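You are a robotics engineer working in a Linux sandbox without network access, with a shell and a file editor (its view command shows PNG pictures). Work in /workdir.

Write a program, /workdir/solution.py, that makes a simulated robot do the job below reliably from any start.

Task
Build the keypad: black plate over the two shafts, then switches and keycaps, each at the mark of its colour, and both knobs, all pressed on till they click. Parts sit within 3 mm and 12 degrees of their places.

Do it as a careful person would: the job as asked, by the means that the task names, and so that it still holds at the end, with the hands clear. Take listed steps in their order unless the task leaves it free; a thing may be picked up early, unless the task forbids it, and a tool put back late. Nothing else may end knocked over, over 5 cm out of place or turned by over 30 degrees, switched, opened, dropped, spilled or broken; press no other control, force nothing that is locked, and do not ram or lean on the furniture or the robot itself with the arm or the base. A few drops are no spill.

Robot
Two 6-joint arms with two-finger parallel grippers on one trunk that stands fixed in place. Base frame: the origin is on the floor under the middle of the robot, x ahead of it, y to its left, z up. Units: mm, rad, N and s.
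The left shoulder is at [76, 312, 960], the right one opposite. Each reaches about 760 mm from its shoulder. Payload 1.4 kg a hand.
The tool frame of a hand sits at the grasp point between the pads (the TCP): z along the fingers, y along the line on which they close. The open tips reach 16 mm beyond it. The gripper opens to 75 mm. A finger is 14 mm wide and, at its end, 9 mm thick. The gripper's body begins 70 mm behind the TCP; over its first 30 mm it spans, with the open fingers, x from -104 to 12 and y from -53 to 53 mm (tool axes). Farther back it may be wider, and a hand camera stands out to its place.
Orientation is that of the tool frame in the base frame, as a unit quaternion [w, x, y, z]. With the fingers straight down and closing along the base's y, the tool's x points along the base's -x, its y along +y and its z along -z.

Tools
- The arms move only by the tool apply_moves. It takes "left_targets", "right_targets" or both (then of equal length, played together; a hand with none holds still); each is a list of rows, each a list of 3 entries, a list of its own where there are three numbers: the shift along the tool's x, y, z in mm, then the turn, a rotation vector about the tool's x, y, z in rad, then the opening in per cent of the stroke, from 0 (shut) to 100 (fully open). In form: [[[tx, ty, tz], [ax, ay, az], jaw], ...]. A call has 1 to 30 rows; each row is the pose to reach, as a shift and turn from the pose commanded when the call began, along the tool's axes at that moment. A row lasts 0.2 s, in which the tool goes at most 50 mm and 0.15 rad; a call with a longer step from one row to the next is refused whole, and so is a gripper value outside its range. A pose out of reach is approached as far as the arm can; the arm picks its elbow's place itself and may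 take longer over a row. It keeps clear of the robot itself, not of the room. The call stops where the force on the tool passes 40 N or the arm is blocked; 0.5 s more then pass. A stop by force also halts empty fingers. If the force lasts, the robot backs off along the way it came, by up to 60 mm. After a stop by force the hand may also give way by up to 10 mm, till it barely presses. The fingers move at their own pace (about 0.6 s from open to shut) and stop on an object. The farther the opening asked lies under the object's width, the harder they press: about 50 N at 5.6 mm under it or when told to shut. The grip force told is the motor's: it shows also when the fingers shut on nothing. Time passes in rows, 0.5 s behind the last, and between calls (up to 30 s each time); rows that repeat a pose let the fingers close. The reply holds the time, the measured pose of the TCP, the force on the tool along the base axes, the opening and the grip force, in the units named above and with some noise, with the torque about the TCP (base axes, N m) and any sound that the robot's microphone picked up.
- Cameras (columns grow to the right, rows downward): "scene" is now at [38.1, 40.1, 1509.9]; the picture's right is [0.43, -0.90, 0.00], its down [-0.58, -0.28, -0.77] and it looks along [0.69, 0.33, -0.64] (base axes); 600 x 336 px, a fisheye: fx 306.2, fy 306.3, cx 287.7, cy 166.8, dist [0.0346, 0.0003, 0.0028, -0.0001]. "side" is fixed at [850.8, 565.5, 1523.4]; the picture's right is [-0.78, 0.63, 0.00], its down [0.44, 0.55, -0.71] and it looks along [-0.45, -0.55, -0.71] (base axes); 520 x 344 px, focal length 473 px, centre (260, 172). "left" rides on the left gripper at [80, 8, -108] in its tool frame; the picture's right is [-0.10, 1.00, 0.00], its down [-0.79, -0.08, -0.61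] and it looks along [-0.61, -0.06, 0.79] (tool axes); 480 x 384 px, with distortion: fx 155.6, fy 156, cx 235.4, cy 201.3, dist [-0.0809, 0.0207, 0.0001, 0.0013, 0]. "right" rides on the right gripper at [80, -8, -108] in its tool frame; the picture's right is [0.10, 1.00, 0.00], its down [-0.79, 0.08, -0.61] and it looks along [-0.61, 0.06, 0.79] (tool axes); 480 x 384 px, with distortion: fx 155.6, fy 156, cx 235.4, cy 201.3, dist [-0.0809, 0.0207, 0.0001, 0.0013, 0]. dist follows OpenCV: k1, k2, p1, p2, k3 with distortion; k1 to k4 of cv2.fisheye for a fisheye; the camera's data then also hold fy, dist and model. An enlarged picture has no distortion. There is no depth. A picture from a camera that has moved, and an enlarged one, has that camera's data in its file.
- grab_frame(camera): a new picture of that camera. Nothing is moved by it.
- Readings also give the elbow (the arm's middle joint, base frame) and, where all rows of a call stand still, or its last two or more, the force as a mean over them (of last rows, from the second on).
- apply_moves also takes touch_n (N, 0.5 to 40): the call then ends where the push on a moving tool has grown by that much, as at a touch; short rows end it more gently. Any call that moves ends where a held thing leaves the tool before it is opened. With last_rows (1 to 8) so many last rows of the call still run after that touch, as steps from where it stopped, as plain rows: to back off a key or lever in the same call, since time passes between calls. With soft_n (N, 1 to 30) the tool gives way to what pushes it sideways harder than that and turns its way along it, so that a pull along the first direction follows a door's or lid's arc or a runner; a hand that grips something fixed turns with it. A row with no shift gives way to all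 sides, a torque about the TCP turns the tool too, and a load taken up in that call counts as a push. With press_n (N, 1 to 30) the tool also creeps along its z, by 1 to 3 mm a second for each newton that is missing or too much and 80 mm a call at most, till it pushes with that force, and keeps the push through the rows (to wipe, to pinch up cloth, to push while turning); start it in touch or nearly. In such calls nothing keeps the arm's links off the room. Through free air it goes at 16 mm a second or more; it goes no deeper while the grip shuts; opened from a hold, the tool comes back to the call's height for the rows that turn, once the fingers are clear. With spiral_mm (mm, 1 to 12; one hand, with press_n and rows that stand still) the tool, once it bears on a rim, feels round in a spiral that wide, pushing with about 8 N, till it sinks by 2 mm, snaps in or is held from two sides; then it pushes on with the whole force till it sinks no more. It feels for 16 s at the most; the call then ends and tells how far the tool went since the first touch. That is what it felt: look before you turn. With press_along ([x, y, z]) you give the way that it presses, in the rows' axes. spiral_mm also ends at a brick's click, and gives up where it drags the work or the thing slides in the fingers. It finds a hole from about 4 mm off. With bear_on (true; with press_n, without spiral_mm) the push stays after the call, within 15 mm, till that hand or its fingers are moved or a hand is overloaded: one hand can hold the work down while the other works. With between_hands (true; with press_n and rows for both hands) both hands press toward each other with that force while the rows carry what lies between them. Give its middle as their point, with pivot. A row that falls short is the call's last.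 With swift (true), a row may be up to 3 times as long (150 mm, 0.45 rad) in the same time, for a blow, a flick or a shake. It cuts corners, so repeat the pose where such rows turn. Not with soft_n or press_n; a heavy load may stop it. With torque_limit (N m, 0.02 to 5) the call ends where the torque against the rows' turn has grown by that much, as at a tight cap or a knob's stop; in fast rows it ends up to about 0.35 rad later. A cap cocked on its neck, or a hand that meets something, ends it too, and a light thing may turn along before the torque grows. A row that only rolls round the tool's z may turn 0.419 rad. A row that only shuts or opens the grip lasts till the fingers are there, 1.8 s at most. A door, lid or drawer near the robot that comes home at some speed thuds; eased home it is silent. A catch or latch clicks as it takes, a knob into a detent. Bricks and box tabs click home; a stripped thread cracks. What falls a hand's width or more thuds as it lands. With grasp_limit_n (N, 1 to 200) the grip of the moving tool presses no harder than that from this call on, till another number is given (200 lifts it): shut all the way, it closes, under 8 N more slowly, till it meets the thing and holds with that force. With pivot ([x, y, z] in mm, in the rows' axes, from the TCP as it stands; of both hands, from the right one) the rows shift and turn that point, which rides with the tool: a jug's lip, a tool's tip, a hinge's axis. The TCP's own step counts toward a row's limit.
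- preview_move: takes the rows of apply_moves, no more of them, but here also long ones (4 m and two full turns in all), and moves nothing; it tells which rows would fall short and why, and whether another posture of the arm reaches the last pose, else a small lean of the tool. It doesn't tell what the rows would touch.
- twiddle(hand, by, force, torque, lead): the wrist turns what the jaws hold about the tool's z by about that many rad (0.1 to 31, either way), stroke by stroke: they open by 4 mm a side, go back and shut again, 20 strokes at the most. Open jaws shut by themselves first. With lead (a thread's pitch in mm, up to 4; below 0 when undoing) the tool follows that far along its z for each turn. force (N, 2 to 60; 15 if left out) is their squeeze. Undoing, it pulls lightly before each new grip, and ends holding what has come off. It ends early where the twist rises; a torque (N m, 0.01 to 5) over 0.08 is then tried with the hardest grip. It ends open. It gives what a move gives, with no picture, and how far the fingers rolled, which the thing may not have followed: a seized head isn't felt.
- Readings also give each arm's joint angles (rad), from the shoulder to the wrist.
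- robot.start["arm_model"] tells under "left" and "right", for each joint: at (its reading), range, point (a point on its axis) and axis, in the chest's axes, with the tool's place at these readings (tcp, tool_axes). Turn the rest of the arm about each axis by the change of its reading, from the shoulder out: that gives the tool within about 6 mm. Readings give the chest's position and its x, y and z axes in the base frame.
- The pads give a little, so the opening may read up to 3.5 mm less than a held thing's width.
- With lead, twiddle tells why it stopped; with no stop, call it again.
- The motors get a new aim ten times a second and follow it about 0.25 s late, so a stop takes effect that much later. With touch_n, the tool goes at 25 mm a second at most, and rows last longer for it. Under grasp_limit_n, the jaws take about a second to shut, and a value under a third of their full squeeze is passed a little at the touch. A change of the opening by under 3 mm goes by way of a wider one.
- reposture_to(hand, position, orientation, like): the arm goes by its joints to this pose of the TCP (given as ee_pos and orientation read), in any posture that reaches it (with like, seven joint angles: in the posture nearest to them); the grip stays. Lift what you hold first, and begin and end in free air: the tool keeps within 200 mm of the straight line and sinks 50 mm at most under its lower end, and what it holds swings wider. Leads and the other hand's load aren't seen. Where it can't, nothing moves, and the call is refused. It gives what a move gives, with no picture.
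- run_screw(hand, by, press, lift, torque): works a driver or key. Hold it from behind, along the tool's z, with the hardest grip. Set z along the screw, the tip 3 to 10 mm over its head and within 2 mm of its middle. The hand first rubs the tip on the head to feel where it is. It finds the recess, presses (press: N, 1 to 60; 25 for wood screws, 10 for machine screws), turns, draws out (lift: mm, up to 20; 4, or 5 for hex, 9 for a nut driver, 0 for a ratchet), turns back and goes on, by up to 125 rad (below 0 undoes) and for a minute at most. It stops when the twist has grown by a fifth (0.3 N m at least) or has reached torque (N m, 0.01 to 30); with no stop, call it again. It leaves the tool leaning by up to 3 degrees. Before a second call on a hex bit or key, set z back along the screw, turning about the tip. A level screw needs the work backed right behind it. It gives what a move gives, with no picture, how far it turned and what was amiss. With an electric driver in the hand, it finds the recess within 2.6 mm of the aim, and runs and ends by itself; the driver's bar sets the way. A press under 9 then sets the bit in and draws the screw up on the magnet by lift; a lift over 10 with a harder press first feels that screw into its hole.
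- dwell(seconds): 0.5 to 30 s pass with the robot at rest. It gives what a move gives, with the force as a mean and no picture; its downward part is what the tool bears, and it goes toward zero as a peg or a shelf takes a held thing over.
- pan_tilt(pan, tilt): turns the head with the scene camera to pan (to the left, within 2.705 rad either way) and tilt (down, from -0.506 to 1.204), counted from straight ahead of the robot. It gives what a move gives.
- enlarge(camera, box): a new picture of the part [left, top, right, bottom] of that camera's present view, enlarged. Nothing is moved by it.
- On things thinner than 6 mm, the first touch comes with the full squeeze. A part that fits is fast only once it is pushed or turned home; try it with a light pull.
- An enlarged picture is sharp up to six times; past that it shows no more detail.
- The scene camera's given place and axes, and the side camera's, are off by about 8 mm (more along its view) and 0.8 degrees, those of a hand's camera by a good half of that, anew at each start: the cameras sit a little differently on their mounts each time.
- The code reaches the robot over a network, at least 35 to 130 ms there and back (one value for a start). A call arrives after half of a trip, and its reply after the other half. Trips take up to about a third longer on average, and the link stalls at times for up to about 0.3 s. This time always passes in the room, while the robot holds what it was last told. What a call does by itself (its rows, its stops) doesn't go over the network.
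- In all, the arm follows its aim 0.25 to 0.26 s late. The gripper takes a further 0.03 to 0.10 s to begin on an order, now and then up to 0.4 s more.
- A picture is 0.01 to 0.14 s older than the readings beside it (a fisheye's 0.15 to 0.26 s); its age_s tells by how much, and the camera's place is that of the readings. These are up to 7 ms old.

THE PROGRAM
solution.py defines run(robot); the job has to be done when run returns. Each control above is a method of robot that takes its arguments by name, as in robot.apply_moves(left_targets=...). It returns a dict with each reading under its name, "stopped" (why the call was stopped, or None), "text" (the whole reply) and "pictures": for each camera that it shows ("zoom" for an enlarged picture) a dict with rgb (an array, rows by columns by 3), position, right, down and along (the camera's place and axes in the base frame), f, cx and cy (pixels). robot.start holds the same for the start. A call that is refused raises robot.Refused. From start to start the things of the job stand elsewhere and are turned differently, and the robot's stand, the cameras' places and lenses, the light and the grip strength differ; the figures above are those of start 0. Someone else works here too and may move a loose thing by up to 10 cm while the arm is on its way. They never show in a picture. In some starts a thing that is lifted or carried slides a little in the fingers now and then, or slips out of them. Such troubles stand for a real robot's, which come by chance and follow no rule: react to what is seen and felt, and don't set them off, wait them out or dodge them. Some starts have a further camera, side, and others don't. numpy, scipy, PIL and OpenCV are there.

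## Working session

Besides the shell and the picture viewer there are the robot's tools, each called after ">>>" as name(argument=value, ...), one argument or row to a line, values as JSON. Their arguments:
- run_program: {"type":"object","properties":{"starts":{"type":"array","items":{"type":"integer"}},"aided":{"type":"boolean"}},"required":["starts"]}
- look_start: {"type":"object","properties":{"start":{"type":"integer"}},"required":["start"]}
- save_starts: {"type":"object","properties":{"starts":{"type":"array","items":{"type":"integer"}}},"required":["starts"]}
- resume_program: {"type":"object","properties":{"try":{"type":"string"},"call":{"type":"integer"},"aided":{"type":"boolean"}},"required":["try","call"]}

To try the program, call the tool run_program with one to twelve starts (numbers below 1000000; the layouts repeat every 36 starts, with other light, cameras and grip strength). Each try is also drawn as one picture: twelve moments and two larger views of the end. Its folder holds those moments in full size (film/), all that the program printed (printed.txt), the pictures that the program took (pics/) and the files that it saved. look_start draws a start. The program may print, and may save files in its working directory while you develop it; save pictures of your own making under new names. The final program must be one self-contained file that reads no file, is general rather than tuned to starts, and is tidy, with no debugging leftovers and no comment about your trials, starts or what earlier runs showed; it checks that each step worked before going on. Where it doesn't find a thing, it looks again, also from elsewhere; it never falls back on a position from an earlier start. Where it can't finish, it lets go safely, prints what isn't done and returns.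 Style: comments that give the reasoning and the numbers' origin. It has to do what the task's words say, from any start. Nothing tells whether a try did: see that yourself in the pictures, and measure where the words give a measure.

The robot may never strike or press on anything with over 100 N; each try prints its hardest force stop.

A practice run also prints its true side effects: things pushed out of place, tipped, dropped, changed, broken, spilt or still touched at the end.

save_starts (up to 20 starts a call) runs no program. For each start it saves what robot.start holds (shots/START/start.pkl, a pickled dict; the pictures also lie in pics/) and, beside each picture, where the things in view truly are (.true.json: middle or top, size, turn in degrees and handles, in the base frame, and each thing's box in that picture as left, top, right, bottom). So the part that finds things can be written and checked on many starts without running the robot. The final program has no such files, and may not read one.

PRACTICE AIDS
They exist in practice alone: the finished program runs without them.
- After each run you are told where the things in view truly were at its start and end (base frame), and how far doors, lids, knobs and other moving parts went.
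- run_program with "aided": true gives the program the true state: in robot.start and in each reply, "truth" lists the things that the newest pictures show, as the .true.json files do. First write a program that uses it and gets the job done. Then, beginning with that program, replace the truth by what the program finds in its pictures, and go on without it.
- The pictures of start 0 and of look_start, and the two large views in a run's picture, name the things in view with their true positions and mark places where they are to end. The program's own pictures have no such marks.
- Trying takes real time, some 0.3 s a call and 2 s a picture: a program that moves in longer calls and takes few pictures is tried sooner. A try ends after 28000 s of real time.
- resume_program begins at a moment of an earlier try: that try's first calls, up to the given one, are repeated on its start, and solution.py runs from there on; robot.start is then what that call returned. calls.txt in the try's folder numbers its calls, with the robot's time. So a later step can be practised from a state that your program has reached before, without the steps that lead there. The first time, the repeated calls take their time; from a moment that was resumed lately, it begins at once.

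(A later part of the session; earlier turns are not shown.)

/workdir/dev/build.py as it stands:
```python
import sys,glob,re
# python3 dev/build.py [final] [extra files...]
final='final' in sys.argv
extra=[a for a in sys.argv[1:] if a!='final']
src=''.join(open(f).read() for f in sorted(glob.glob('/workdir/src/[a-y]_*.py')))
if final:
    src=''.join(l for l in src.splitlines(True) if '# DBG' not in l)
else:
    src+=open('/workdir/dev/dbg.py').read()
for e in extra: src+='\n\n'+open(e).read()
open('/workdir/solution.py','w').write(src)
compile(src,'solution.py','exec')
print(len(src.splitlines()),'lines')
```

```bash
cd /workdir && ls && wc -l src/*.py && python3 dev/build.py && cat src/h_work.py
```

```text
dev
pics
runs
shots
solution.py
src
start0
  103 src/a_geom.py
  189 src/b_shapes.py
  215 src/c_vision.py
  262 src/d_arm.py
   75 src/e_survey.py
  123 src/f_bench.py
  142 src/g_plan.py
  610 src/h_work.py
 1719 total
1771 lines


# ------------------------------------------------------------------ the work

def surround(shape, pose, margin):
    return carry(pose, box_corners(shape.corners.min(0) - margin, shape.corners.max(0) + margin))


class Load:
    """A part in a hand."""

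    def __init__(self, arm, part, held):
        self.arm, self.part = arm, part
        # Its pose in the tool frame: as last seen, and as it was gripped.
        self.held = self.gripped = held
        self.clicks = arm.clicks

    @property
    def pose(self):
        return self.arm.pose @ self.held

    @property
    def clicked(self):
        return self.arm.clicks > self.clicks

    @property
    def lost(self):
        # The pads give by up to 3.5 mm.
        return self.arm.opening < self.part.width - 4

    def hand_for(self, pose):
        return pose @ inverse(self.held)

    def offsets(self, place):
        """Of the part's middle, or of the plate's two holes, from where they belong."""
        points = [(x, 0, 0) for x in (SHAFT_X if self.part.kind == "plate" else (0,))]
        return carry(self.pose, points) - carry(place, points)

    def astray(self, place):
        return np.linalg.norm(self.offsets(place)[:, :2], axis=1).max()


class Builder:
    def __init__(self, robot):
        self.robot = robot
        self.arms = [Arm(robot, "left"), Arm(robot, "right")]
        self.bench = None
        self.head_error = np.eye(4)
        self.stale = True
        self.busy = set(self.arms)
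        self.load = None
        self.failures = []

    # -------------------------------------------------------------- getting about

    def park(self, arm):
        """Out to the side and high, where it hides nothing and is in no one's way."""
        if arm in self.busy:
            goal = hand_pose((135, 580 * arm.side, arm.root[2] + 90), 75 * DEG * arm.side, 5 * DEG)
            self.travel(arm, goal)
            self.busy.remove(arm)

    def travel(self, arm, goal, jaw=None):
        """Up, across and down. Across it goes with the TCP 95 mm over the table, which clears
        the case and the clutter, or higher where one end or the robot's beam calls for it."""
        for other in self.arms:
            if other is not arm and self.bench:
                self.park(other)
        self.busy.add(arm)
        start, goal = arm.pose, arm.within_reach(goal)
        height = max(start[2, 3], goal[2, 3], self.bench.level + 95 if self.bench else 0)
        points = hand_points(arm.STROKE)
        if self.load and self.load.arm is arm:
            points = np.vstack([points, carry(self.load.held, self.load.part.shape.corners)])
        while True:
            rise, fall = (arm.within_reach(shift(z=height - pose[2, 3]) @ pose) for pose in (start, goal))
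            across = arm.swing(rise, fall)
            if min(box_distance(carry(pose, points), *BEAM).min() for pose in across) > 15:
                break
            height += 20
        if height > start[2, 3] + 5:
            arm.line(rise, 20)
        if not any(arm.follow([*arm.swing(arm.pose, fall), fall], jaw) for _ in range(3)):
            raise Setback(f"the {arm.hand} arm does not get across")
        if height > goal[2, 3] + 5:
            arm.line(goal, 25)

    # -------------------------------------------------------------- looking

    def overview(self, pan):
        for arm in self.arms:
            self.park(arm)
        # At this tilt the picture holds all that the arms can reach; six boxes tile that part.
        self.robot.pan_tilt(pan=pan, tilt=1.1)
        view = join([self.robot.enlarge(camera="scene", box=[x, y, x + 160, y + 120])["pictures"]["zoom"]
                     for y in (40, 165) for x in (48, 208, 368)])
        view.pose = self.head_error @ view.pose
        return view

    def vantages(self):
        """Views from the hands, along the front of the beam and then farther out."""
        middle = self.bench.case[1, 3] if self.bench else 0
        for x, arm in itertools.product((270, 430), sorted(self.arms, key=lambda arm: -arm.side * middle)):
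            for side in (1, -1):
                height = self.bench.level + 170 if self.bench else arm.root[2]
                self.travel(arm, hand_pose((x, arm.root[1] + 60 * side, height), 75 * DEG * side, 0), Arm.STROKE)
                yield arm, arm.look(carry(arm.pose, box_corners((-80, -150, 170), (150, 150, 170))))

    def begin(self):
        """Finds the case, and through it the table's height and the errors of head and arm."""
        orders = list(itertools.permutations(COLOURS))
        # A table's top lies some 200 mm under the shoulders; the marks' spacing tells just where.
        guess = self.arms[0].root[2] - 200
        for pan in (0.0, 0.5, -0.5):
            view = self.overview(pan)
            if found := find_case(view, guess, orders):
                break
        else:
            view = None
            found = next(filter(None, (find_case(sight, guess, orders, [arm.fingers()], 0.1)
                                       for arm, sight in self.vantages())), None)
        if not found:
            raise Setback("the case is nowhere to be seen")
        bench = self.bench = Bench(*found)
        seen = bench.case
        self.calibrate(min(self.arms, key=lambda arm: np.linalg.norm(arm.root - seen[:3, 3])), 15)
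        bench.level = bench.case[2, 3] - CASE_HEIGHT
        # The head's picture is off by up to 3 cm; if by more, the case has been moved since.
        if view and distance(seen, bench.case) < 35:
            self.head_error = bench.case @ inverse(seen)
            view.pose = self.head_error @ view.pose
            self.survey(view)

    def survey(self, view=None):
        bench = self.bench
        view = view or self.overview(0.0)
        found = find_case(view, bench.case[2, 3], [bench.order], bench.fitted())
        if found and distance(found[0], bench.case) > 10:
            bench.case = upright((*found[0][:2, 3], bench.case[2, 3]), yaw_of(found[0]))
        loose = [part for part in bench.parts if not part.placed and not (self.load and self.load.part is part)]
        for part in loose:
            part.pose = None
        bench.identify(view, loose, [], 0.3)
        bench.map_clutter(view)
        self.stale = False
        show_map(bench, view)  # DBG

    def find(self, part):
        views = self.vantages()
        while part.pose is None:
            arm, view = next(views, (None, None))
            if not view:
                raise Setback(f"the {part.name} is nowhere to be seen")
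            self.bench.identify(view, [part], [arm.fingers()], 0.55)

    def in_the_way(self, arm):
        carried = [(self.load.part.shape, self.load.pose)] if self.load else []
        return [arm.fingers(), *carried]

    def see_case(self, arm, lean=0.015):
        """Measures the case from the hand as it stands, and returns the view."""
        bench = self.bench
        shape, guess = case_shape(bench.order), level_off(bench.case)
        others = self.in_the_way(arm) + bench.scenery()[1:]
        for margin in (12 if arm.calibrated else 35, 120, 12):
            view = arm.look(surround(shape, guess, margin))
            if margin < 100:
                pose, share = fit_case(view, bench.order, guess, others, lean)
                log("case", pv(pose), share, sketch(view, shape, pose, others), dump("case", view, shape, guess, others))  # DBG
                if share > (0.6 if arm.calibrated and distance(pose, guess) < 6 else 0.8):
                    bench.case = pose
                    return view
            found = find_case(view, guess[2, 3], [bench.order], self.in_the_way(arm), lean)
            log("case lost", found and pv(found[0]))  # DBG
            if found:
                guess = level_off(found[0])
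        raise Setback("the case is not where it was")

    def see_part(self, arm, part, guess, spread, reaches, others):
        view = arm.look(surround(part.shape, guess, 5))
        others = [arm.fingers(), *others]
        pose, share = track(part.shape, guess, [view], others, spread, reaches)
        log("part", part.name, pv(pose), "moved", pv(inverse(guess) @ pose), share, sketch(view, part.shape, pose, others), dump(part.name, view, part.shape, guess, others))  # DBG
        return pose, share, view

    # -------------------------------------------------------------- calibration

    def calibrate(self, arm, doubt):
        """The camera sits some 5 mm off its given place, and the wrist's joints read up to 6 degrees
        wrong. The fingertips show the first. The case shows the second: it stands level, and in one
        place (known to doubt mm), from whichever side it is seen."""
        bench, known = self.bench, level_off(self.bench.case)
        middle = carry(known, (0, -7, 0))
        outward = unit((middle - arm.root) * (1, 1, 0))
        sights, tips = [], (0, np.eye(4))
        for turned, tilt in ((0, 10), (0, 38), (-60, 10), (60, 10), (-30, 35), (30, 35)):
            heading = np.arctan2(outward[1], outward[0]) + turned * DEG
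            poses = (hand_pose(middle + (90 + 0.5 * back) * UP - back * outward, heading, tilt * DEG)
                     for back in range(0, 400, 20))
            pose = next((pose for pose in poses if arm.strain(pose) < 1), None)
            if pose is None or unit(carry(inverse(pose @ arm.mount), middle))[2] < np.cos(42 * DEG):
                continue
            self.travel(arm, pose, Arm.STROKE)
            if tips[0] < 0.95:
                tips = max(tips, arm.see_fingertips(), key=lambda fit: fit[0])
                arm.mount = tips[1] if tips[0] > 0.6 else arm.mount
            try:
                view = self.see_case(arm, 0.1)
            except Setback:
                continue
            sights.append((arm.read, inverse(view.pose) @ bench.case))
            bench.case, tweak, misfit = arm.fit_offsets(sights, known, doubt)
        if not sights or tips[0] < 0.6 or misfit > 5:
            arm.offsets, bench.case = np.zeros(6), known
            raise Setback(f"the {arm.hand} arm's views of the case do not agree")
        arm.mount = tweak @ arm.mount
        arm.calibrated = True

    # -------------------------------------------------------------- taking a part

    def spot(self, arm, part):
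        """Finds the part from above: where it was, or else anywhere within 12 cm of that."""
        bench = self.bench
        others = [arm.fingers(), *bench.scenery(part)]
        for margin in (30, 120):
            view = arm.look(surround(part.shape, part.pose, margin))
            seen = [(share - distance(pose, part.pose) / 400, pose)
                    for share, pose in bench.sightings(view, part, others) if share > 0.55
                    and all(distance(pose, other) > 13 for _, other in bench.scenery(part)[1:] if part.kind != "plate")]
            if seen:
                pose = max(seen, key=lambda sighting: sighting[0])[1]
                log("spot", part.name, pv(pose), "off", pose[:3, 3] - part.pose[:3, 3], [round(s[0], 2) for s in seen], sketch(view, part.shape, pose, others, sc=1))  # DBG
                return part.nearest(level_off(pose), part.pose), view
            log("not spotted", part.name, [(round(q, 2), pv(T)) for q, T in bench.sightings(view, part, others)], sketch(view, part.shape, part.pose, others, sc=1))  # DBG
        bench.mistakes.append((part.name, part.pose))
        raise Setback(f"the {part.name} is not where it was seen")

    def take(self, arm, part, hand):
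        """Takes the part with the hand so placed; False if the part turns out to be elsewhere."""
        part.pose = part.nearest(part.pose, turn("z", heading_of(hand)))
        grip = inverse(part.pose) @ hand
        across = abs(carry(inverse(grip), part.shape.corners)[:, 1])
        opening = (part.width if part.kind == "knob" else 2 * across.max()) + TAKE_GAP
        self.travel(arm, shift(z=65) @ hand, opening)
        pose, above = self.spot(arm, part)
        moved = distance(pose, part.pose) > 15 or abs(yaw_of(inverse(pose) @ part.pose)) > 15 * DEG
        part.pose = pose
        if moved or arm.strain(pose @ grip) == np.inf:
            return False
        self.straddle(arm, part, grip, above)
        arm.grip(0)
        if not part.width - 4 < arm.opening < opening - TAKE_GAP + 2.5:
            arm.grip(opening)
            raise Setback(f"the fingers missed the {part.name}")
        # Closing, they push the part to the middle, and turn it square if it nearly was.
        held = inverse(arm.pose) @ part.pose
        centre = carry(held, (0, 0, part.middle))
        held = shift(y=-centre[1]) @ held
        askew = wrap(np.arctan2(-held[1, 0], held[1, 1]), 2 * np.pi / part.turns)
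        if abs(askew) < SKEW / 2:
            held = held @ turn("z", askew)
        self.load, part.pose = Load(arm, part, held), None
        log("held0", pv(held))  # DBG
        return True

    def straddle(self, arm, part, grip, above):
        """Lowers the open fingers round the part, in stages with a look after each: the arm misses
        its aim by a few per cent of a move."""
        spotted = part.pose

        def standing_on(level):
            point = above.at_height(carry(spotted, (0, 0, part.middle)), level + part.middle)
            return upright(point - part.middle * UP, yaw_of(spotted))

        def error(guess, spread):
            pose, share, _ = self.see_part(arm, part, guess, (0.01, 0.01, 0.1, *spread), (5, 3, 1.5, 0.6),
                                           self.bench.scenery(part))
            if share < 0.3:
                raise Setback(f"the {part.name} was lost from sight")
            part.pose = part.nearest(level_off(pose), part.pose)
            log("  take error", (inverse(upright(arm.pose[:3, 3], yaw_of(arm.pose))) @ part.pose @ grip)[:3, 3])  # DBG
            return (inverse(upright(arm.pose[:3, 3], yaw_of(arm.pose))) @ part.pose @ grip)[:3, 3]

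        # Keycaps and knobs mirror the wood, so that their size tells their distance to 4 mm only.
        # The fingertips feel for the table, on which the line of sight then places them.
        by_touch = part.kind in ("keycap", "knob")
        guess, spread = spotted, (3, 3, 3)
        if spotted[2, 3] < self.bench.level + (10 if by_touch else -8):
            part.pose = guess = standing_on(self.bench.level)
            spread = (3, 3, 1)
        for height in (22, 15, 15):
            arm.line(arm.within_reach(shift(z=height) @ part.pose @ grip, 4), 10)
            if abs(error(guess, spread)[1]) < 2.5:
                break
        if by_touch:
            arm.line(arm.within_reach(shift(z=4 - part.low) @ part.pose @ grip, 4), 5)
            arm.feel(shift(z=-part.low) @ part.pose @ grip)
            level = carry(arm.pose, [(PAD_HALF, 0, PAD_END), (-PAD_HALF, 0, PAD_END)])[:, 2].min()
< truncated lines 317-336 >
...0.1, 1.5), "switch": (0.01, 1.5), "keycap": (0.01, 0.5), "knob": (0.01, 0.5)}[part.kind]
        guess, others = arm.pose @ load.gripped, self.bench.scenery()
        pose, share, view = self.see_part(arm, part, guess, (roll, 0.03, 0.02, 1.5, 0.5, play), (2.5, 1.2, 0.6), others)
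        moved = to_vector(inverse(guess) @ pose)
        if share < 0.7 or np.linalg.norm(moved[3:]) > 2.5 or abs(moved[1]) > 4 * DEG:
            # Between the pads it can only shift and pitch. A knob's top tells little of its distance.
            spread = (roll, 0.1, 0.02, 2, 0.5, 0.5 if part.kind == "knob" else 2)
            starts = [guess @ shift(x) @ turn("y", pitch * DEG) for x in (-5, 0, 5) for pitch in (-14, -7, 0, 7, 14)]
            slid, better = max((track(part.shape, start, [view], [arm.fingers(), *others], spread, (4, 2, 1, 0.6))
                                for start in starts), key=lambda fit: fit[1])
            log("  slid?", pv(inverse(pose) @ slid), better)  # DBG
            if better > max(share + 0.05, 0.7) and TILTS[0] < tilt_of(inverse(slid) @ arm.pose) < TILTS[-2]:
                pose, share, load.gripped = slid, better, inverse(arm.pose) @ slid
        if share < 0.45:
            raise Setback(f"the {part.name} sits badly in the fingers")
        load.held = inverse(arm.pose) @ pose

    def let_go(self, gap):
        arm, part = self.load.arm, self.load.part
        part.pose = level_off(self.load.pose)
        arm.grip(arm.opening + gap + 1)
        self.load = None
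        arm.line(arm.within_reach(shift(z=35) @ arm.pose), 10)

    def put_down(self):
        arm, part = self.load.arm, self.load.part
        cost, hand = Planner(self.bench, self.arms, part, self.failures).lay_down(arm, self.load.held)
        if cost == np.inf:
            raise Setback(f"there is no free place for the {part.name}")
        self.travel(arm, shift(z=25) @ hand)
        arm.line(shift(z=6) @ hand, 8)
        arm.feel(hand)
        self.let_go(TAKE_GAP)

    # -------------------------------------------------------------- fitting a part

    def bring(self, seat):
        """Carries the held part over its seat, and after the case if that has been moved."""
        load, bench = self.load, self.bench
        arm, part = load.arm, load.part
        for _ in range(3):
            before = bench.case
            self.travel(arm, load.hand_for(shift(z=part.entry + 32) @ before @ seat))
            try:
                self.see_case(arm)
                if distance(bench.case, before) < 12:
                    return seat
                self.stale = True
            except Setback:
                self.survey()
            planner = Planner(bench, self.arms, part, self.failures)
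            cost, seat = planner.seat_for(arm, tilt_of(inverse(load.held)))
            if cost > min(planner.seat_for(other, tilt)[0] for other in self.arms for tilt in TILTS) + RELAY:
                raise Setback(f"the case has been moved, and the {part.name} needs another grip")
        raise Setback("the case cannot be made out from the hand")

    def see_seat(self, seat):
        """The held part's seat in the base frame. A switch goes by its hole in the plate, which
        has 1 mm of play."""
        arm, bench = self.load.arm, self.bench
        view = self.see_case(arm)
        if self.load.part.kind != "switch":
            return bench.case @ seat
        others = [*self.in_the_way(arm), *bench.fitted()[1:]]
        plate, share = track(bench.plate.shape, bench.case, [view], others,
                             (0.001, 0.001, 0.01, 0.7, 0.7, 0.05), (2, 1, 0.6))
        log("  plate", pv(inverse(bench.case) @ plate), share)  # DBG
        return (plate if share > 0.5 else bench.case) @ seat

    def hover(self, seat, place, rim, heights, bound):
        """Steers the held part to just over the rim of its seat, looking after each move.
        Gives the seat's pose, or None if the part is not in line with it."""
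        load = self.load
        for attempt in range(4):
            for height in heights:
                load.arm.line(load.hand_for(shift(z=rim + height) @ place), 4)
                place = self.see_seat(seat)
                log("  MISS", load.part.name, pv(shift(z=-rim) @ inverse(place) @ load.pose))  # DBG
                # Already in: pulling it out again might lift the case.
                if load.clicked or load.offsets(place)[:, 2].max() < rim - 2.5:
                    return place
            if load.astray(place) < bound * (1 + 0.3 * attempt):
                return place
        return None

    def try_seat(self, seat, rim, heights, bound):
        """Lines the part up and pushes it in lightly. Gives how high over its seat it stays."""
        load = self.load
        place = self.hover(seat, self.see_seat(seat), rim, heights, bound)
        if place is None:
            return np.inf
        if not load.clicked:
            # Half of the error that is left is chance, so half is corrected. The push is enough
            # for the part to go in, and too little to wrench it if it has missed.
            left = (load.pose - place)[:2, 3]
            load.arm.press(load.hand_for(shift(*left / 2, -2) @ place), 3)
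        for drags_left in (3, 2, 1, 0):
            if load.clicked:
                self.see_case(load.arm); log("  ON", load.part.name, pv(inverse(self.bench.case @ seat) @ load.pose))  # DBG
                return 0.0
            place = self.see_seat(seat)
            log("  TOUCH", load.part.name, pv(inverse(place) @ load.pose))  # DBG
            high = (load.pose - place)[2, 3]
            if load.part.kind == "knob" and 2 < abs(high - rim) < rim / 2:
                # It stands on the shaft, whose height is known, so it has slid along the line of sight.
                sight = (load.pose @ shift(z=load.part.middle) - load.arm.pose @ load.arm.mount)[:3, 3]
                load.held = load.gripped = inverse(load.arm.pose) @ shift(*sight * (rim - high) / sight[2]) @ load.pose
                log("  bias", sight * (rim - high) / sight[2])  # DBG
            way = (place - load.pose)[:3, 3] * (1, 1, 0)
            if not drags_left or abs(high - rim) > min(rim / 2, 5) or not 0.5 < np.linalg.norm(way) < 5:
                return high
            # It stands on the rim, and will drop in as it slides across.
            load.arm.drag(way)

    def insert(self, seat):
        """Brings the held part to its seat and pushes it on; lets go only once it is on."""
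        load, bench = self.load, self.bench
        arm, part = load.arm, load.part
        seat = self.bring(seat)
        # One camera is least sure along its line of sight, so later tries aim nearer and farther.
        for ahead in (0, 0, 1.2, -1.2, 2.4, -2.4):
            arm.line(load.hand_for(shift(z=part.entry + 14) @ bench.case @ seat), 8)
            self.see_load()
            # Fingertips that stand out under the plate meet the case before it does.
            floor = -min(0, carry(inverse(load.held), hand_points(arm.opening))[:, 2].min()) * (part.kind == "plate")
            high = self.try_seat(seat @ shift(ahead), part.entry, (7, 2.5), 1.2)
            if high > (part.entry + floor) / 2:
                continue
            if part.kind == "plate":
                # On the shafts it has 2 mm of play, but over their collars, 4.5 mm high, only 1.
                for _ in range(4):
                    if high > floor + 2.5 or high > 2.5 and load.astray(bench.case @ seat) > 0.9:
                        high = self.try_seat(seat, max(COLLAR, floor), (2,), 0.7)
            elif not load.clicked:
                # The catches take up to 10 N.
                arm.press(load.hand_for(shift(z=-2) @ bench.case @ seat), 10)
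                self.see_case(arm); log("  ON2", part.name, pv(inverse(bench.case @ seat) @ load.pose), load.clicked)  # DBG
                if part.kind == "keycap" and not load.clicked:
                    continue
            return self.leave(seat)
        raise Setback(f"the {part.name} does not go on")

    def leave(self, seat):
        arm, part = self.load.arm, self.load.part
        arm.ease()
        part.placed, part.clicked = True, self.load.clicked
        self.let_go(LEAVE_GAP)
        self.finish(arm, part, seat)

    def see_seated(self, arm, part, seat):
        """How far the part is from its seat, as a pose; None if it is not there at all."""
        bench = self.bench
        view = self.see_case(arm)
        place = part.nearest(bench.case @ part.seat, bench.case @ seat)
        pose, share, _ = self.see_part(arm, part, place, (0.02, 0.02, 0.02, 1, 1, 2), (5, 3, 1.5, 0.6),
                                       bench.scenery(part))
        error = inverse(place) @ pose
        # A bare switch has a keycap's colour and nearly its outline, but a white stem.
        stem = carry(place, circle(1.5, 2.5, 8))
        bare = part.kind == "keycap" and view.painted(stem, "pale") > view.painted(stem, part.paint)
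        log("  CHECK", part.name, pv(error), share, bare)  # DBG
        return error if share > 0.35 and not bare and np.hypot(*error[:2, 3]) < 3.5 else None

    def finish(self, arm, part, seat):
        """Checks the part in its seat, and presses on it with shut fingers until it is home."""
        heading, tilt = heading_of(arm.pose), tilt_of(arm.pose)
        for push, force in enumerate((10, 16, None)):
            error = self.see_seated(arm, part, seat)
            if error is None:
                part.placed, part.pose = False, None
                break
            # The plate has no catch: it is home when it lies flat after a push. So, after two,
            # is a part whose click went unheard.
            high = carry(error, part.shape.corners)[:, 2].max() - part.top
            if part.clicked or push >= (1 if part.kind == "plate" else 2) and high < 2:
                part.home = True
                return
            if force:
                # The pads' lowest edge bears on the middle of the part's top.
                hand = hand_pose((0, 0, 0), heading, tilt)
                edge = np.copysign(PAD_HALF - 2, tilt) * ramp(abs(tilt), 0, 8 * DEG)
                top = carry(self.bench.case @ part.seat, (0, 0, part.top + error[2, 3]))
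                hand[:3, 3] = top - carry(hand, (edge, 0, PAD_END))
                clicks = arm.clicks
                arm.line(shift(z=8) @ hand, 8, 0)
                arm.line(shift(z=3) @ hand, 3)
                arm.press(shift(z=-2) @ hand, force)
                arm.ease()
                arm.line(arm.within_reach(shift(z=25) @ hand), 10)
                part.clicked = arm.clicks > clicks
        raise Setback(f"the {part.name} does not sit in its place")

    def visit(self, part, height):
        """Brings an empty hand over a part's seat. Gives the arm and the seat as it faces it."""
        planner = Planner(self.bench, [arm for arm in self.arms if arm.calibrated], part, self.failures)
        arm, tilt = min(itertools.product(planner.arms, TILTS), key=lambda option: planner.best_seat(*option)[0])
        seat = planner.best_seat(arm, tilt)[1]
        if seat is None:
            raise Setback("the case is out of reach")
        self.travel(arm, shift(z=height) @ self.bench.case @ level_off(seat) @ grip_pose(part, tilt), Arm.STROKE)
        return arm, seat

    # -------------------------------------------------------------- the whole job

    def fit(self, part):
        if self.stale or part.pose is None and not part.placed:
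            self.survey()
        if part.placed:
            arm, seat = self.visit(part, 40)
            return self.finish(arm, part, seat)
        self.find(part)
        for _ in range(8):
            arm, hand, seat = Planner(self.bench, self.arms, part, self.failures).plan()
            if not arm.calibrated:
                self.calibrate(arm, 5)
                continue
            try:
                if not self.take(arm, part, hand):
                    continue
                if seat is not None:
                    return self.insert(seat)
                self.put_down()
            except Setback:
                self.failures.append((arm, arm.pose))
                raise
        raise Setback(f"the {part.name} does not come within reach")

    def recover(self):
        """Empties a hand that a setback has left holding something."""
        load = self.load
        if not load:
            return
        if load.lost:
            self.load = None
        elif load.clicked:
            self.leave(load.part.seat)
        else:
            self.survey()
            self.put_down()

    def ready(self, part):
        """Whether what lies under the part is on."""
        if part.kind == "keycap":
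            return any(other.home for other in self.bench.parts if other.name == f"{part.paint} switch")
        return part.kind == "plate" or self.bench.plate.home

    def attempt(self, step, *arguments):
        """Runs a step; after a setback, the table has to be looked at anew."""
        try:
            step(*arguments)
            return True
        except Setback as setback:
            log("SETBACK", str(setback))  # DBG
            print(f"Setback: {setback}.")
            self.stale = True
            return False

    def fit_all(self):
        for part in self.bench.parts:
            for _ in range(5):
                if self.attempt(self.recover) and not part.home and self.ready(part):
                    self.attempt(self.fit, part)

    def inspect(self):
        """Looks at the keycaps and knobs once more. If anything has ever popped off, all of them
        are to get another push, which goes through to the switches."""
        parts = [part for part in self.bench.parts if part.home and part.kind in ("keycap", "knob")]
        arm, _ = self.visit(self.bench.plate, 75)
        for part in parts:
            if any(arm.pops for arm in self.arms) or self.see_seated(arm, part, part.seat) is None:
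                part.home = part.clicked = False

    def build(self):
        if any(self.attempt(self.begin) for _ in range(3)):
            self.fit_all()
            if not self.load and not self.attempt(self.inspect) and self.attempt(self.survey):
                self.attempt(self.inspect)
            self.fit_all()

    def wind_up(self):
        """Leaves the hands empty and clear of the work, and tells what is not done."""
        if not any(self.attempt(self.recover) for _ in range(3)) and self.load:
            self.attempt(self.let_go, TAKE_GAP)
        for arm in self.arms:
            any(self.attempt(self.park, arm) for _ in range(2))
        left = [part.name for part in self.bench.parts if not part.home] if self.bench else ["all of the keypad"]
        print(f"Not done: {', '.join(left)}." if left else "The keypad is built.")


def run(robot):
    builder = Builder(robot)
    builder.build()
    builder.wind_up()
```

```bash
cd /workdir && sed -n 312,340p src/h_work.py && cat src/g_plan.py src/f_bench.py
```

```text
        """Measures the part in the fingers. Its distance is known best from how it was gripped,
        unless it has slid."""
        load = self.load
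        arm, part = load.arm, load.part
        if load.lost:
            raise Setback(f"the {part.name} slipped out")
        roll, play = {"plate": (0.1, 1.5), "switch": (0.01, 1.5), "keycap": (0.01, 0.5), "knob": (0.01, 0.5)}[part.kind]
        guess, others = arm.pose @ load.gripped, self.bench.scenery()
        pose, share, view = self.see_part(arm, part, guess, (roll, 0.03, 0.02, 1.5, 0.5, play), (2.5, 1.2, 0.6), others)
        moved = to_vector(inverse(guess) @ pose)
        if share < 0.7 or np.linalg.norm(moved[3:]) > 2.5 or abs(moved[1]) > 4 * DEG:
            # Between the pads it can only shift and pitch. A knob's top tells little of its distance.
            spread = (roll, 0.1, 0.02, 2, 0.5, 0.5 if part.kind == "knob" else 2)
            starts = [guess @ shift(x) @ turn("y", pitch * DEG) for x in (-5, 0, 5) for pitch in (-14, -7, 0, 7, 14)]
            slid, better = max((track(part.shape, start, [view], [arm.fingers(), *others], spread, (4, 2, 1, 0.6))
                                for start in starts), key=lambda fit: fit[1])
            log("  slid?", pv(inverse(pose) @ slid), better)  # DBG
            if better > max(share + 0.05, 0.7) and TILTS[0] < tilt_of(inverse(slid) @ arm.pose) < TILTS[-2]:
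                pose, share, load.gripped = slid, better, inverse(arm.pose) @ slid
        if share < 0.45:
            raise Setback(f"the {part.name} sits badly in the fingers")
        load.held = inverse(arm.pose) @ pose

    def let_go(self, gap):
        arm, part = self.load.arm, self.load.part
        part.pose = level_off(self.load.pose)
        arm.grip(arm.opening + gap + 1)
        self.load = None
        arm.line(arm.within_reach(shift(z=35) @ arm.pose), 10)


# ------------------------------------------------------------------ choosing arm and grip

# The fingers lean forward to reach far. Beyond 54 degrees the camera would meet the table,
# and at -30 the gripper's body comes as near to it.
TILTS = np.array([-30, -20, -10, 0, 8, 15, 22, 28, 33, 38, 42, 46, 49, 52, 54]) * DEG
# The fingers open this much wider than a part to take it, and to let it go in its seat.
TAKE_GAP, LEAVE_GAP = 9.0, 4.0
# The cost of putting a part down and taking it again, against 1 for a lean of 38 degrees.
RELAY = 2.5
# Friction holds a part in pads that are this far from square to it.
LEAN, SKEW = 10 * DEG, 20 * DEG


@functools.cache
def hand_points(opening):
    """Points over the fingers, the gripper's body and the camera, in the tool frame."""
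    sections = ((PAD_END, -7, 9), (8, -7, 9), (0, -14, 9), (-15, -26, 9), (-32, -47, 14), (-49, -68, 21))
    fingers = [(x, side * (opening / 2 + out), z) for z, back, thick in sections
               for x in np.linspace(back, PAD_HALF, 3) for out in (0, thick) for side in (-1, 1)]
    body = itertools.product(np.linspace(-104, 12, 5), np.linspace(-53, 53, 5), (-70, -100))
    return np.array([*fingers, *body, *box_corners((69, -19, -119), (91, 19, -97))])


def grip_pose(part, tilt):
    """The hand in the frame of a standing part, heading along its x. The pads' lowest corner lies
    behind the part's axis by so much that the patch which they cover is centred on it."""
    hand = hand_pose((0, 0, 0), 0, tilt)
    side = PAD_HALF if tilt >= 0 else -PAD_HALF
    corner = np.array([-side * ramp(abs(tilt), 45 * DEG, 0), 0, part.low])
    return shift(*corner - carry(hand, (side, 0, PAD_END))) @ hand


class Planner:
    """Weighs the ways to get one part to its seat."""

    def __init__(self, bench, arms, part, failures):
        self.bench, self.arms, self.part, self.failures = bench, arms, part, failures
        self.boxes = bench.boxes(part)
        self.best_seat = functools.cache(self.seat_for)

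    def cost(self, arm, hand, opening, boxes, load=np.zeros((0, 3))):
        cost = max(arm.strain(hand), arm.strain(shift(z=15) @ hand))
        if cost == np.inf:
            return cost
        room = self.bench.room(np.vstack([carry(hand, hand_points(opening)), load]), boxes).min()
        # The camera has to see the part too.
        sight = carry(hand, np.linspace((0, 0, 10), arm.mount[:3, 3], 12)[2:])
        hidden = ramp(self.bench.room(sight, boxes).min(), 3, -5)
        tried = sum(other is arm and distance(hand, pose) < 25 and np.trace(inverse(pose) @ hand) > 3.9
                    for other, pose in self.failures)
        return (cost + ((tilt_of(hand) - 12 * DEG) / (26 * DEG)) ** 2 + 2 * hidden + 1.5 * tried
                + ramp(room, 6, 1) + 2 * max(0, 1 - room))

    def seat_for(self, arm, tilt):
        """The cheapest pose for the part at its seat, with the hand at this tilt: (cost, seat)."""
        part, case = self.part, self.bench.case
        # Here the fingertips are meant to come close to the case and the plate.
        boxes = [box for box in self.boxes if box[2][0] < 80 or box is BEAM]
        boxes.append((case, CASE_LOW, np.subtract(CASE_HIGH, (0, 0, 8))))
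        # The flatter the hand, the flatter the camera's view of the case.
        flat = 6 * ramp(tilt, 28 * DEG, 46 * DEG)
        seats = [(0, seat) for seat in part.turned(part.seat)]
        if part.kind == "plate":
            # Its holes are 4 mm wider than the shafts, so it also goes on with one edge raised.
            seats += [(1.5, seat @ shift(z=5) @ turn("x", side * LEAN)) for _, seat in seats for side in (-1, 1)]
        grip = grip_pose(part, tilt)
        best = (np.inf, None)
        for extra, seat in seats:
            hand = case @ seat @ grip
            cost = extra + flat + self.cost(arm, hand, part.width + LEAVE_GAP, boxes)
            if cost < best[0]:
                # The case is measured best with its marks in sight.
                others = [(finger_shape(part.width), hand), (part.shape, case @ seat), *self.bench.fitted()]
                marks = carry(case, [(x, MARK_Y, 0) for x in SOCKET_X])
                cost += 1 - in_sight(marks, (hand @ arm.mount)[:3, 3], others).mean()
                best = min(best, (cost, seat), key=lambda option: option[0])
        return best

    def grasps(self, pose, skew=0.0, lean=0.0):
        """(cost, arm, tilt, hand) for the ways to take the part from this pose. With skew or lean
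        the pads are not square to its sides; leaning, they go lower, so that both bear."""
        part = self.part
        askew = shift(z=-part.width / 2 * abs(np.sin(lean))) @ turn("z", skew) @ turn("x", lean)
        opening = part.width * (np.cos(skew) + abs(np.sin(skew))) + TAKE_GAP
        for tilt, turned in itertools.product(TILTS, part.turned(pose)):
            hand = turned @ askew @ grip_pose(part, tilt)
            for arm in self.arms:
                cost = self.cost(arm, hand, opening, self.boxes) + 1.5 * (skew != 0) + 1.5 * (lean != 0)
                if cost < np.inf:
                    yield cost, arm, tilt, hand

    def direct(self, grasps):
        return min(((cost + self.best_seat(arm, tilt)[0], arm, tilt, hand) for cost, arm, tilt, hand in grasps),
                   key=lambda option: option[0], default=(np.inf, None, None, None))

    def lay_down(self, arm, held):
        """The best pose in which to put the held part on the table: (cost, hand)."""
        part = self.part
        if part.kind == "plate" and self.bench.rest is not None:
            return min(((self.cost(arm, pose @ inverse(held), part.width + TAKE_GAP, self.boxes), pose @ inverse(held))
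                        for pose in part.turned(self.bench.rest)), key=lambda option: option[0])
        fitter = min(self.arms, key=lambda other: min(self.best_seat(other, tilt)[0] for tilt in TILTS))
        # Both hands work best some 350 mm from their shoulders.
        spots = self.bench.free_spots(part, lambda spot: max(abs(np.hypot(*(spot - other.root)[:2]) - 350)
                                                             for other in (arm, fitter)))
        best = (np.inf, None)
        for spot in spots[:6]:
            ahead = np.arctan2(*(spot - arm.root)[1::-1])
            poses = [upright(spot, ahead + turned * DEG) for turned in range(-180, 180, 15)]
            costs = [self.cost(arm, pose @ inverse(held), part.width + TAKE_GAP, self.boxes,
                               carry(pose, part.shape.edges[0][::4])) for pose in poses]
            for index in np.argsort(costs)[:1 if part.kind == "knob" else 4]:
                if costs[index] + 0.5 < best[0]:
                    cost = costs[index] + self.direct(self.grasps(poses[index]))[0]
                    best = min(best, (cost, poses[index] @ inverse(held)), key=lambda option: option[0])
        return best

    def plan(self):
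        """The arm, its pose on the part, and the seat; or no seat, where the part is to be
        put down elsewhere first."""
        part = self.part
        grasps = list(self.grasps(part.pose))
        if part.kind == "plate":
            grasps += [grasp for side in (-1, 1) for grasp in self.grasps(part.pose, lean=side * LEAN)]
        cost, arm, tilt, hand = self.direct(grasps)
        if cost > RELAY:
            if part.turns == 4:
                grasps += [grasp for side in (-1, 1) for grasp in self.grasps(part.pose, skew=side * SKEW)]
            if not grasps:
                raise Setback(f"the {part.name} is out of reach")
            first, helper, _, grasp = min(grasps, key=lambda option: option[0])
            if cost > first + RELAY:
                onward = self.lay_down(helper, inverse(grasp) @ part.pose)[0]
                if cost > first + RELAY + onward:
                    log("plan relay", part.name, helper.hand, tilt_of(grasp) / DEG, first, onward, "direct", cost)  # DBG
                    return helper, grasp, None
        if cost == np.inf:
            raise Setback(f"no hand can bring the {part.name} to its seat")
        log("plan", part.name, arm.hand, tilt / DEG, cost, "seat", self.best_seat(arm, tilt)[0], pv(self.best_seat(arm, tilt)[1]))  # DBG
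        return arm, hand, self.best_seat(arm, tilt)[1]


# ------------------------------------------------------------------ what is known of the table

# The beam that carries the arms. A hand comes from above, so it counts down to the floor.
BEAM = np.eye(4), (-200, -436, 0), (163, 436, 863)
# Unknown things near the work, such as folded glasses, are taken to be this high.
CLUTTER_HEIGHT = 42.0
REST_HEIGHT = 12.0


def box_distance(points, pose, low, high):
    local = carry(inverse(pose), points)
    beyond = np.maximum(low - local, local - high)
    return np.linalg.norm(beyond.clip(0), axis=-1) + beyond.max(-1).clip(None, 0)


class Bench:
    """The case, the parts, and whatever else the hands must keep clear of."""

    def __init__(self, case, order):
        self.case, self.order = level_off(case), order
        self.level = case[2, 3] - CASE_HEIGHT
        self.parts = keypad_parts(order)
        self.plate = self.parts[0]
        self.rest = None
        self.ground = np.zeros((0, 2), np.float32)
        self.mistakes = []
        self.clutter = None

    def fitted(self, without=None):
        return [(part.shape, self.case @ part.seat) for part in self.parts if part.placed and part is not without]

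    def scenery(self, without=None):
        """The shapes that may hide something, with their poses."""
        loose = [(part.shape, part.pose) for part in self.parts
                 if not part.placed and part.pose is not None and part is not without]
        return [(case_shape(self.order), self.case), *self.fitted(without), *loose]

    def boxes(self, without=None):
        boxes = [BEAM, (self.case, CASE_LOW, CASE_HIGH)]
        boxes += [(self.case, (x - 4, -4, 0), (x + 4, 4, 16)) for x in SHAFT_X]
        boxes += [(pose, shape.corners.min(0), shape.corners.max(0)) for shape, pose in self.scenery(without)[1:]]
        if self.rest is not None:
            boxes += [(self.rest, (x - 5, -24, -REST_HEIGHT), (x + 5, 24, 0)) for x in (-60, 60)]
        return boxes

    def room(self, points, boxes):
        """How far each point is from the nearest thing."""
        gaps = np.min([box_distance(points, *box) for box in boxes], axis=0)
        if self.clutter is None:
            return gaps
        view, spaces = self.clutter
        feet = np.c_[points[:, :2], np.full(len(points), self.level)]
        columns, rows = view.pixels(feet).astype(int).clip(0, view.size - 1).T
        return np.minimum(gaps, np.maximum(spaces[rows, columns], points[:, 2] - self.level - CLUTTER_HEIGHT))

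    def map_clutter(self, view):
        """Whatever is neither wood nor a known thing. Glare pales the wood and shade darkens it,
        but only other things are both paler and darker."""
        hue, saturation, value = cv2.cvtColor(view.rgb / 255, cv2.COLOR_RGB2HSV).transpose(2, 0, 1)
        mask = ((saturation < 0.45) | (abs(hue - 26) > 16)
                | (saturation < 0.72) & (value < 0.6 * np.median(value))).astype(np.uint8)
        for pose, low, high in self.boxes():
            corners = carry(pose, box_corners(np.subtract(low, 7), np.add(high, 7)))
            cv2.fillConvexPoly(mask, cv2.convexHull(view.pixels(corners).astype(np.int32)), 0)
        mask = cv2.morphologyEx(mask, cv2.MORPH_OPEN, np.ones((3, 3)))
        millimetres = (view.eye[2] - self.level) / view.focal
        self.clutter = view, cv2.distanceTransform(1 - mask, cv2.DIST_L2, 3) * millimetres - 2

    def sightings(self, view, part, others):
        """Where in the view the part may be: (score, pose)."""
        # The marks and the parts already fitted have the same paints.
        taken = [carry(self.case, (x, MARK_Y, 0)) for x in SOCKET_X]
        taken += [carry(self.case @ other.seat, (0, 0, other.middle)) for other in self.parts if other.placed]
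        taken += [carry(self.case, (x, 0, 0)) for x in SOCKET_X]
        found = []
        for blob in patches_of(view, part, self.level):
            if distance(blob, self.case) > 550 or any(
                    np.linalg.norm(view.at_height(blob[:3, 3], point[2]) - point) < 7 for point in taken):
                continue
            local = carry(inverse(self.case), view.at_height(blob[:3, 3], self.case[2, 3] + part.middle))
            if (local[:2] > CASE_LOW[:2]).all() and (local[:2] < CASE_HIGH[:2]).all():
                level, play = self.case[2, 3] + 2, 5
            elif part.kind == "plate":
                level, play = self.level + REST_HEIGHT / 2, 8
            else:
                level, play = self.level, 3
            pose, share = recognise(view, part, blob, level, others, play)
            if all(name != part.name or distance(pose, place) > 20 for name, place in self.mistakes):
                # The parts are laid out round the case; a look-alike far off is less likely one.
                found.append((share - 0.5 * ramp(distance(pose, self.case), 350, 550), pose))
        return found

    def identify(self, view, parts, others, least):
        """Gives each of these parts the best place that no other part has."""
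        seen = {part.name: self.sightings(view, part, others) for part in parts}
        claims = [(score, part, pose) for part in parts for score, pose in seen[part.name]]
        for score, part, pose in sorted(claims, key=lambda claim: -claim[0]):
            if score > least and part.pose is None and all(
                    other.placed or other.pose is None or distance(other.pose, pose) > 13 for other in self.parts):
                part.pose = pose
                log("found", part.name, pv(pose), score)  # DBG
        if self.rest is None and self.plate.pose is not None and not self.plate.placed:
            self.rest = level_off(self.plate.pose)
        # The table is convex, so it is known to reach as far as any of the things has stood.
        places = [self.case, *(part.pose for part in parts if part.pose is not None
                               and distance(part.pose, self.case) < 400)]
        self.ground = np.vstack([self.ground, [pose[:2, 3] for pose in places]]).astype(np.float32)

    def free_spots(self, part, rank):
        """Places on the table with room for the part and the fingers, the lowest in rank first."""
        hull = cv2.convexHull(self.ground)
        low, high = self.ground.min(0), self.ground.max(0)
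        grid = [(x, y, self.level) for x in np.arange(low[0], high[0], 10) for y in np.arange(low[1], high[1], 10)
                if cv2.pointPolygonTest(hull, (float(x), float(y)), True) > -10]
        grid = np.array(grid).reshape(-1, 3)
        room = self.room(grid + 5 * UP, self.boxes(part))
        spots = []
        for index in np.argsort([rank(point) + 6 * max(0, 50 - gap) for point, gap in zip(grid, room)]):
            if room[index] > 28 and all(np.linalg.norm(grid[index] - spot) > 45 for spot in spots):
                spots.append(grid[index])
        return spots
```

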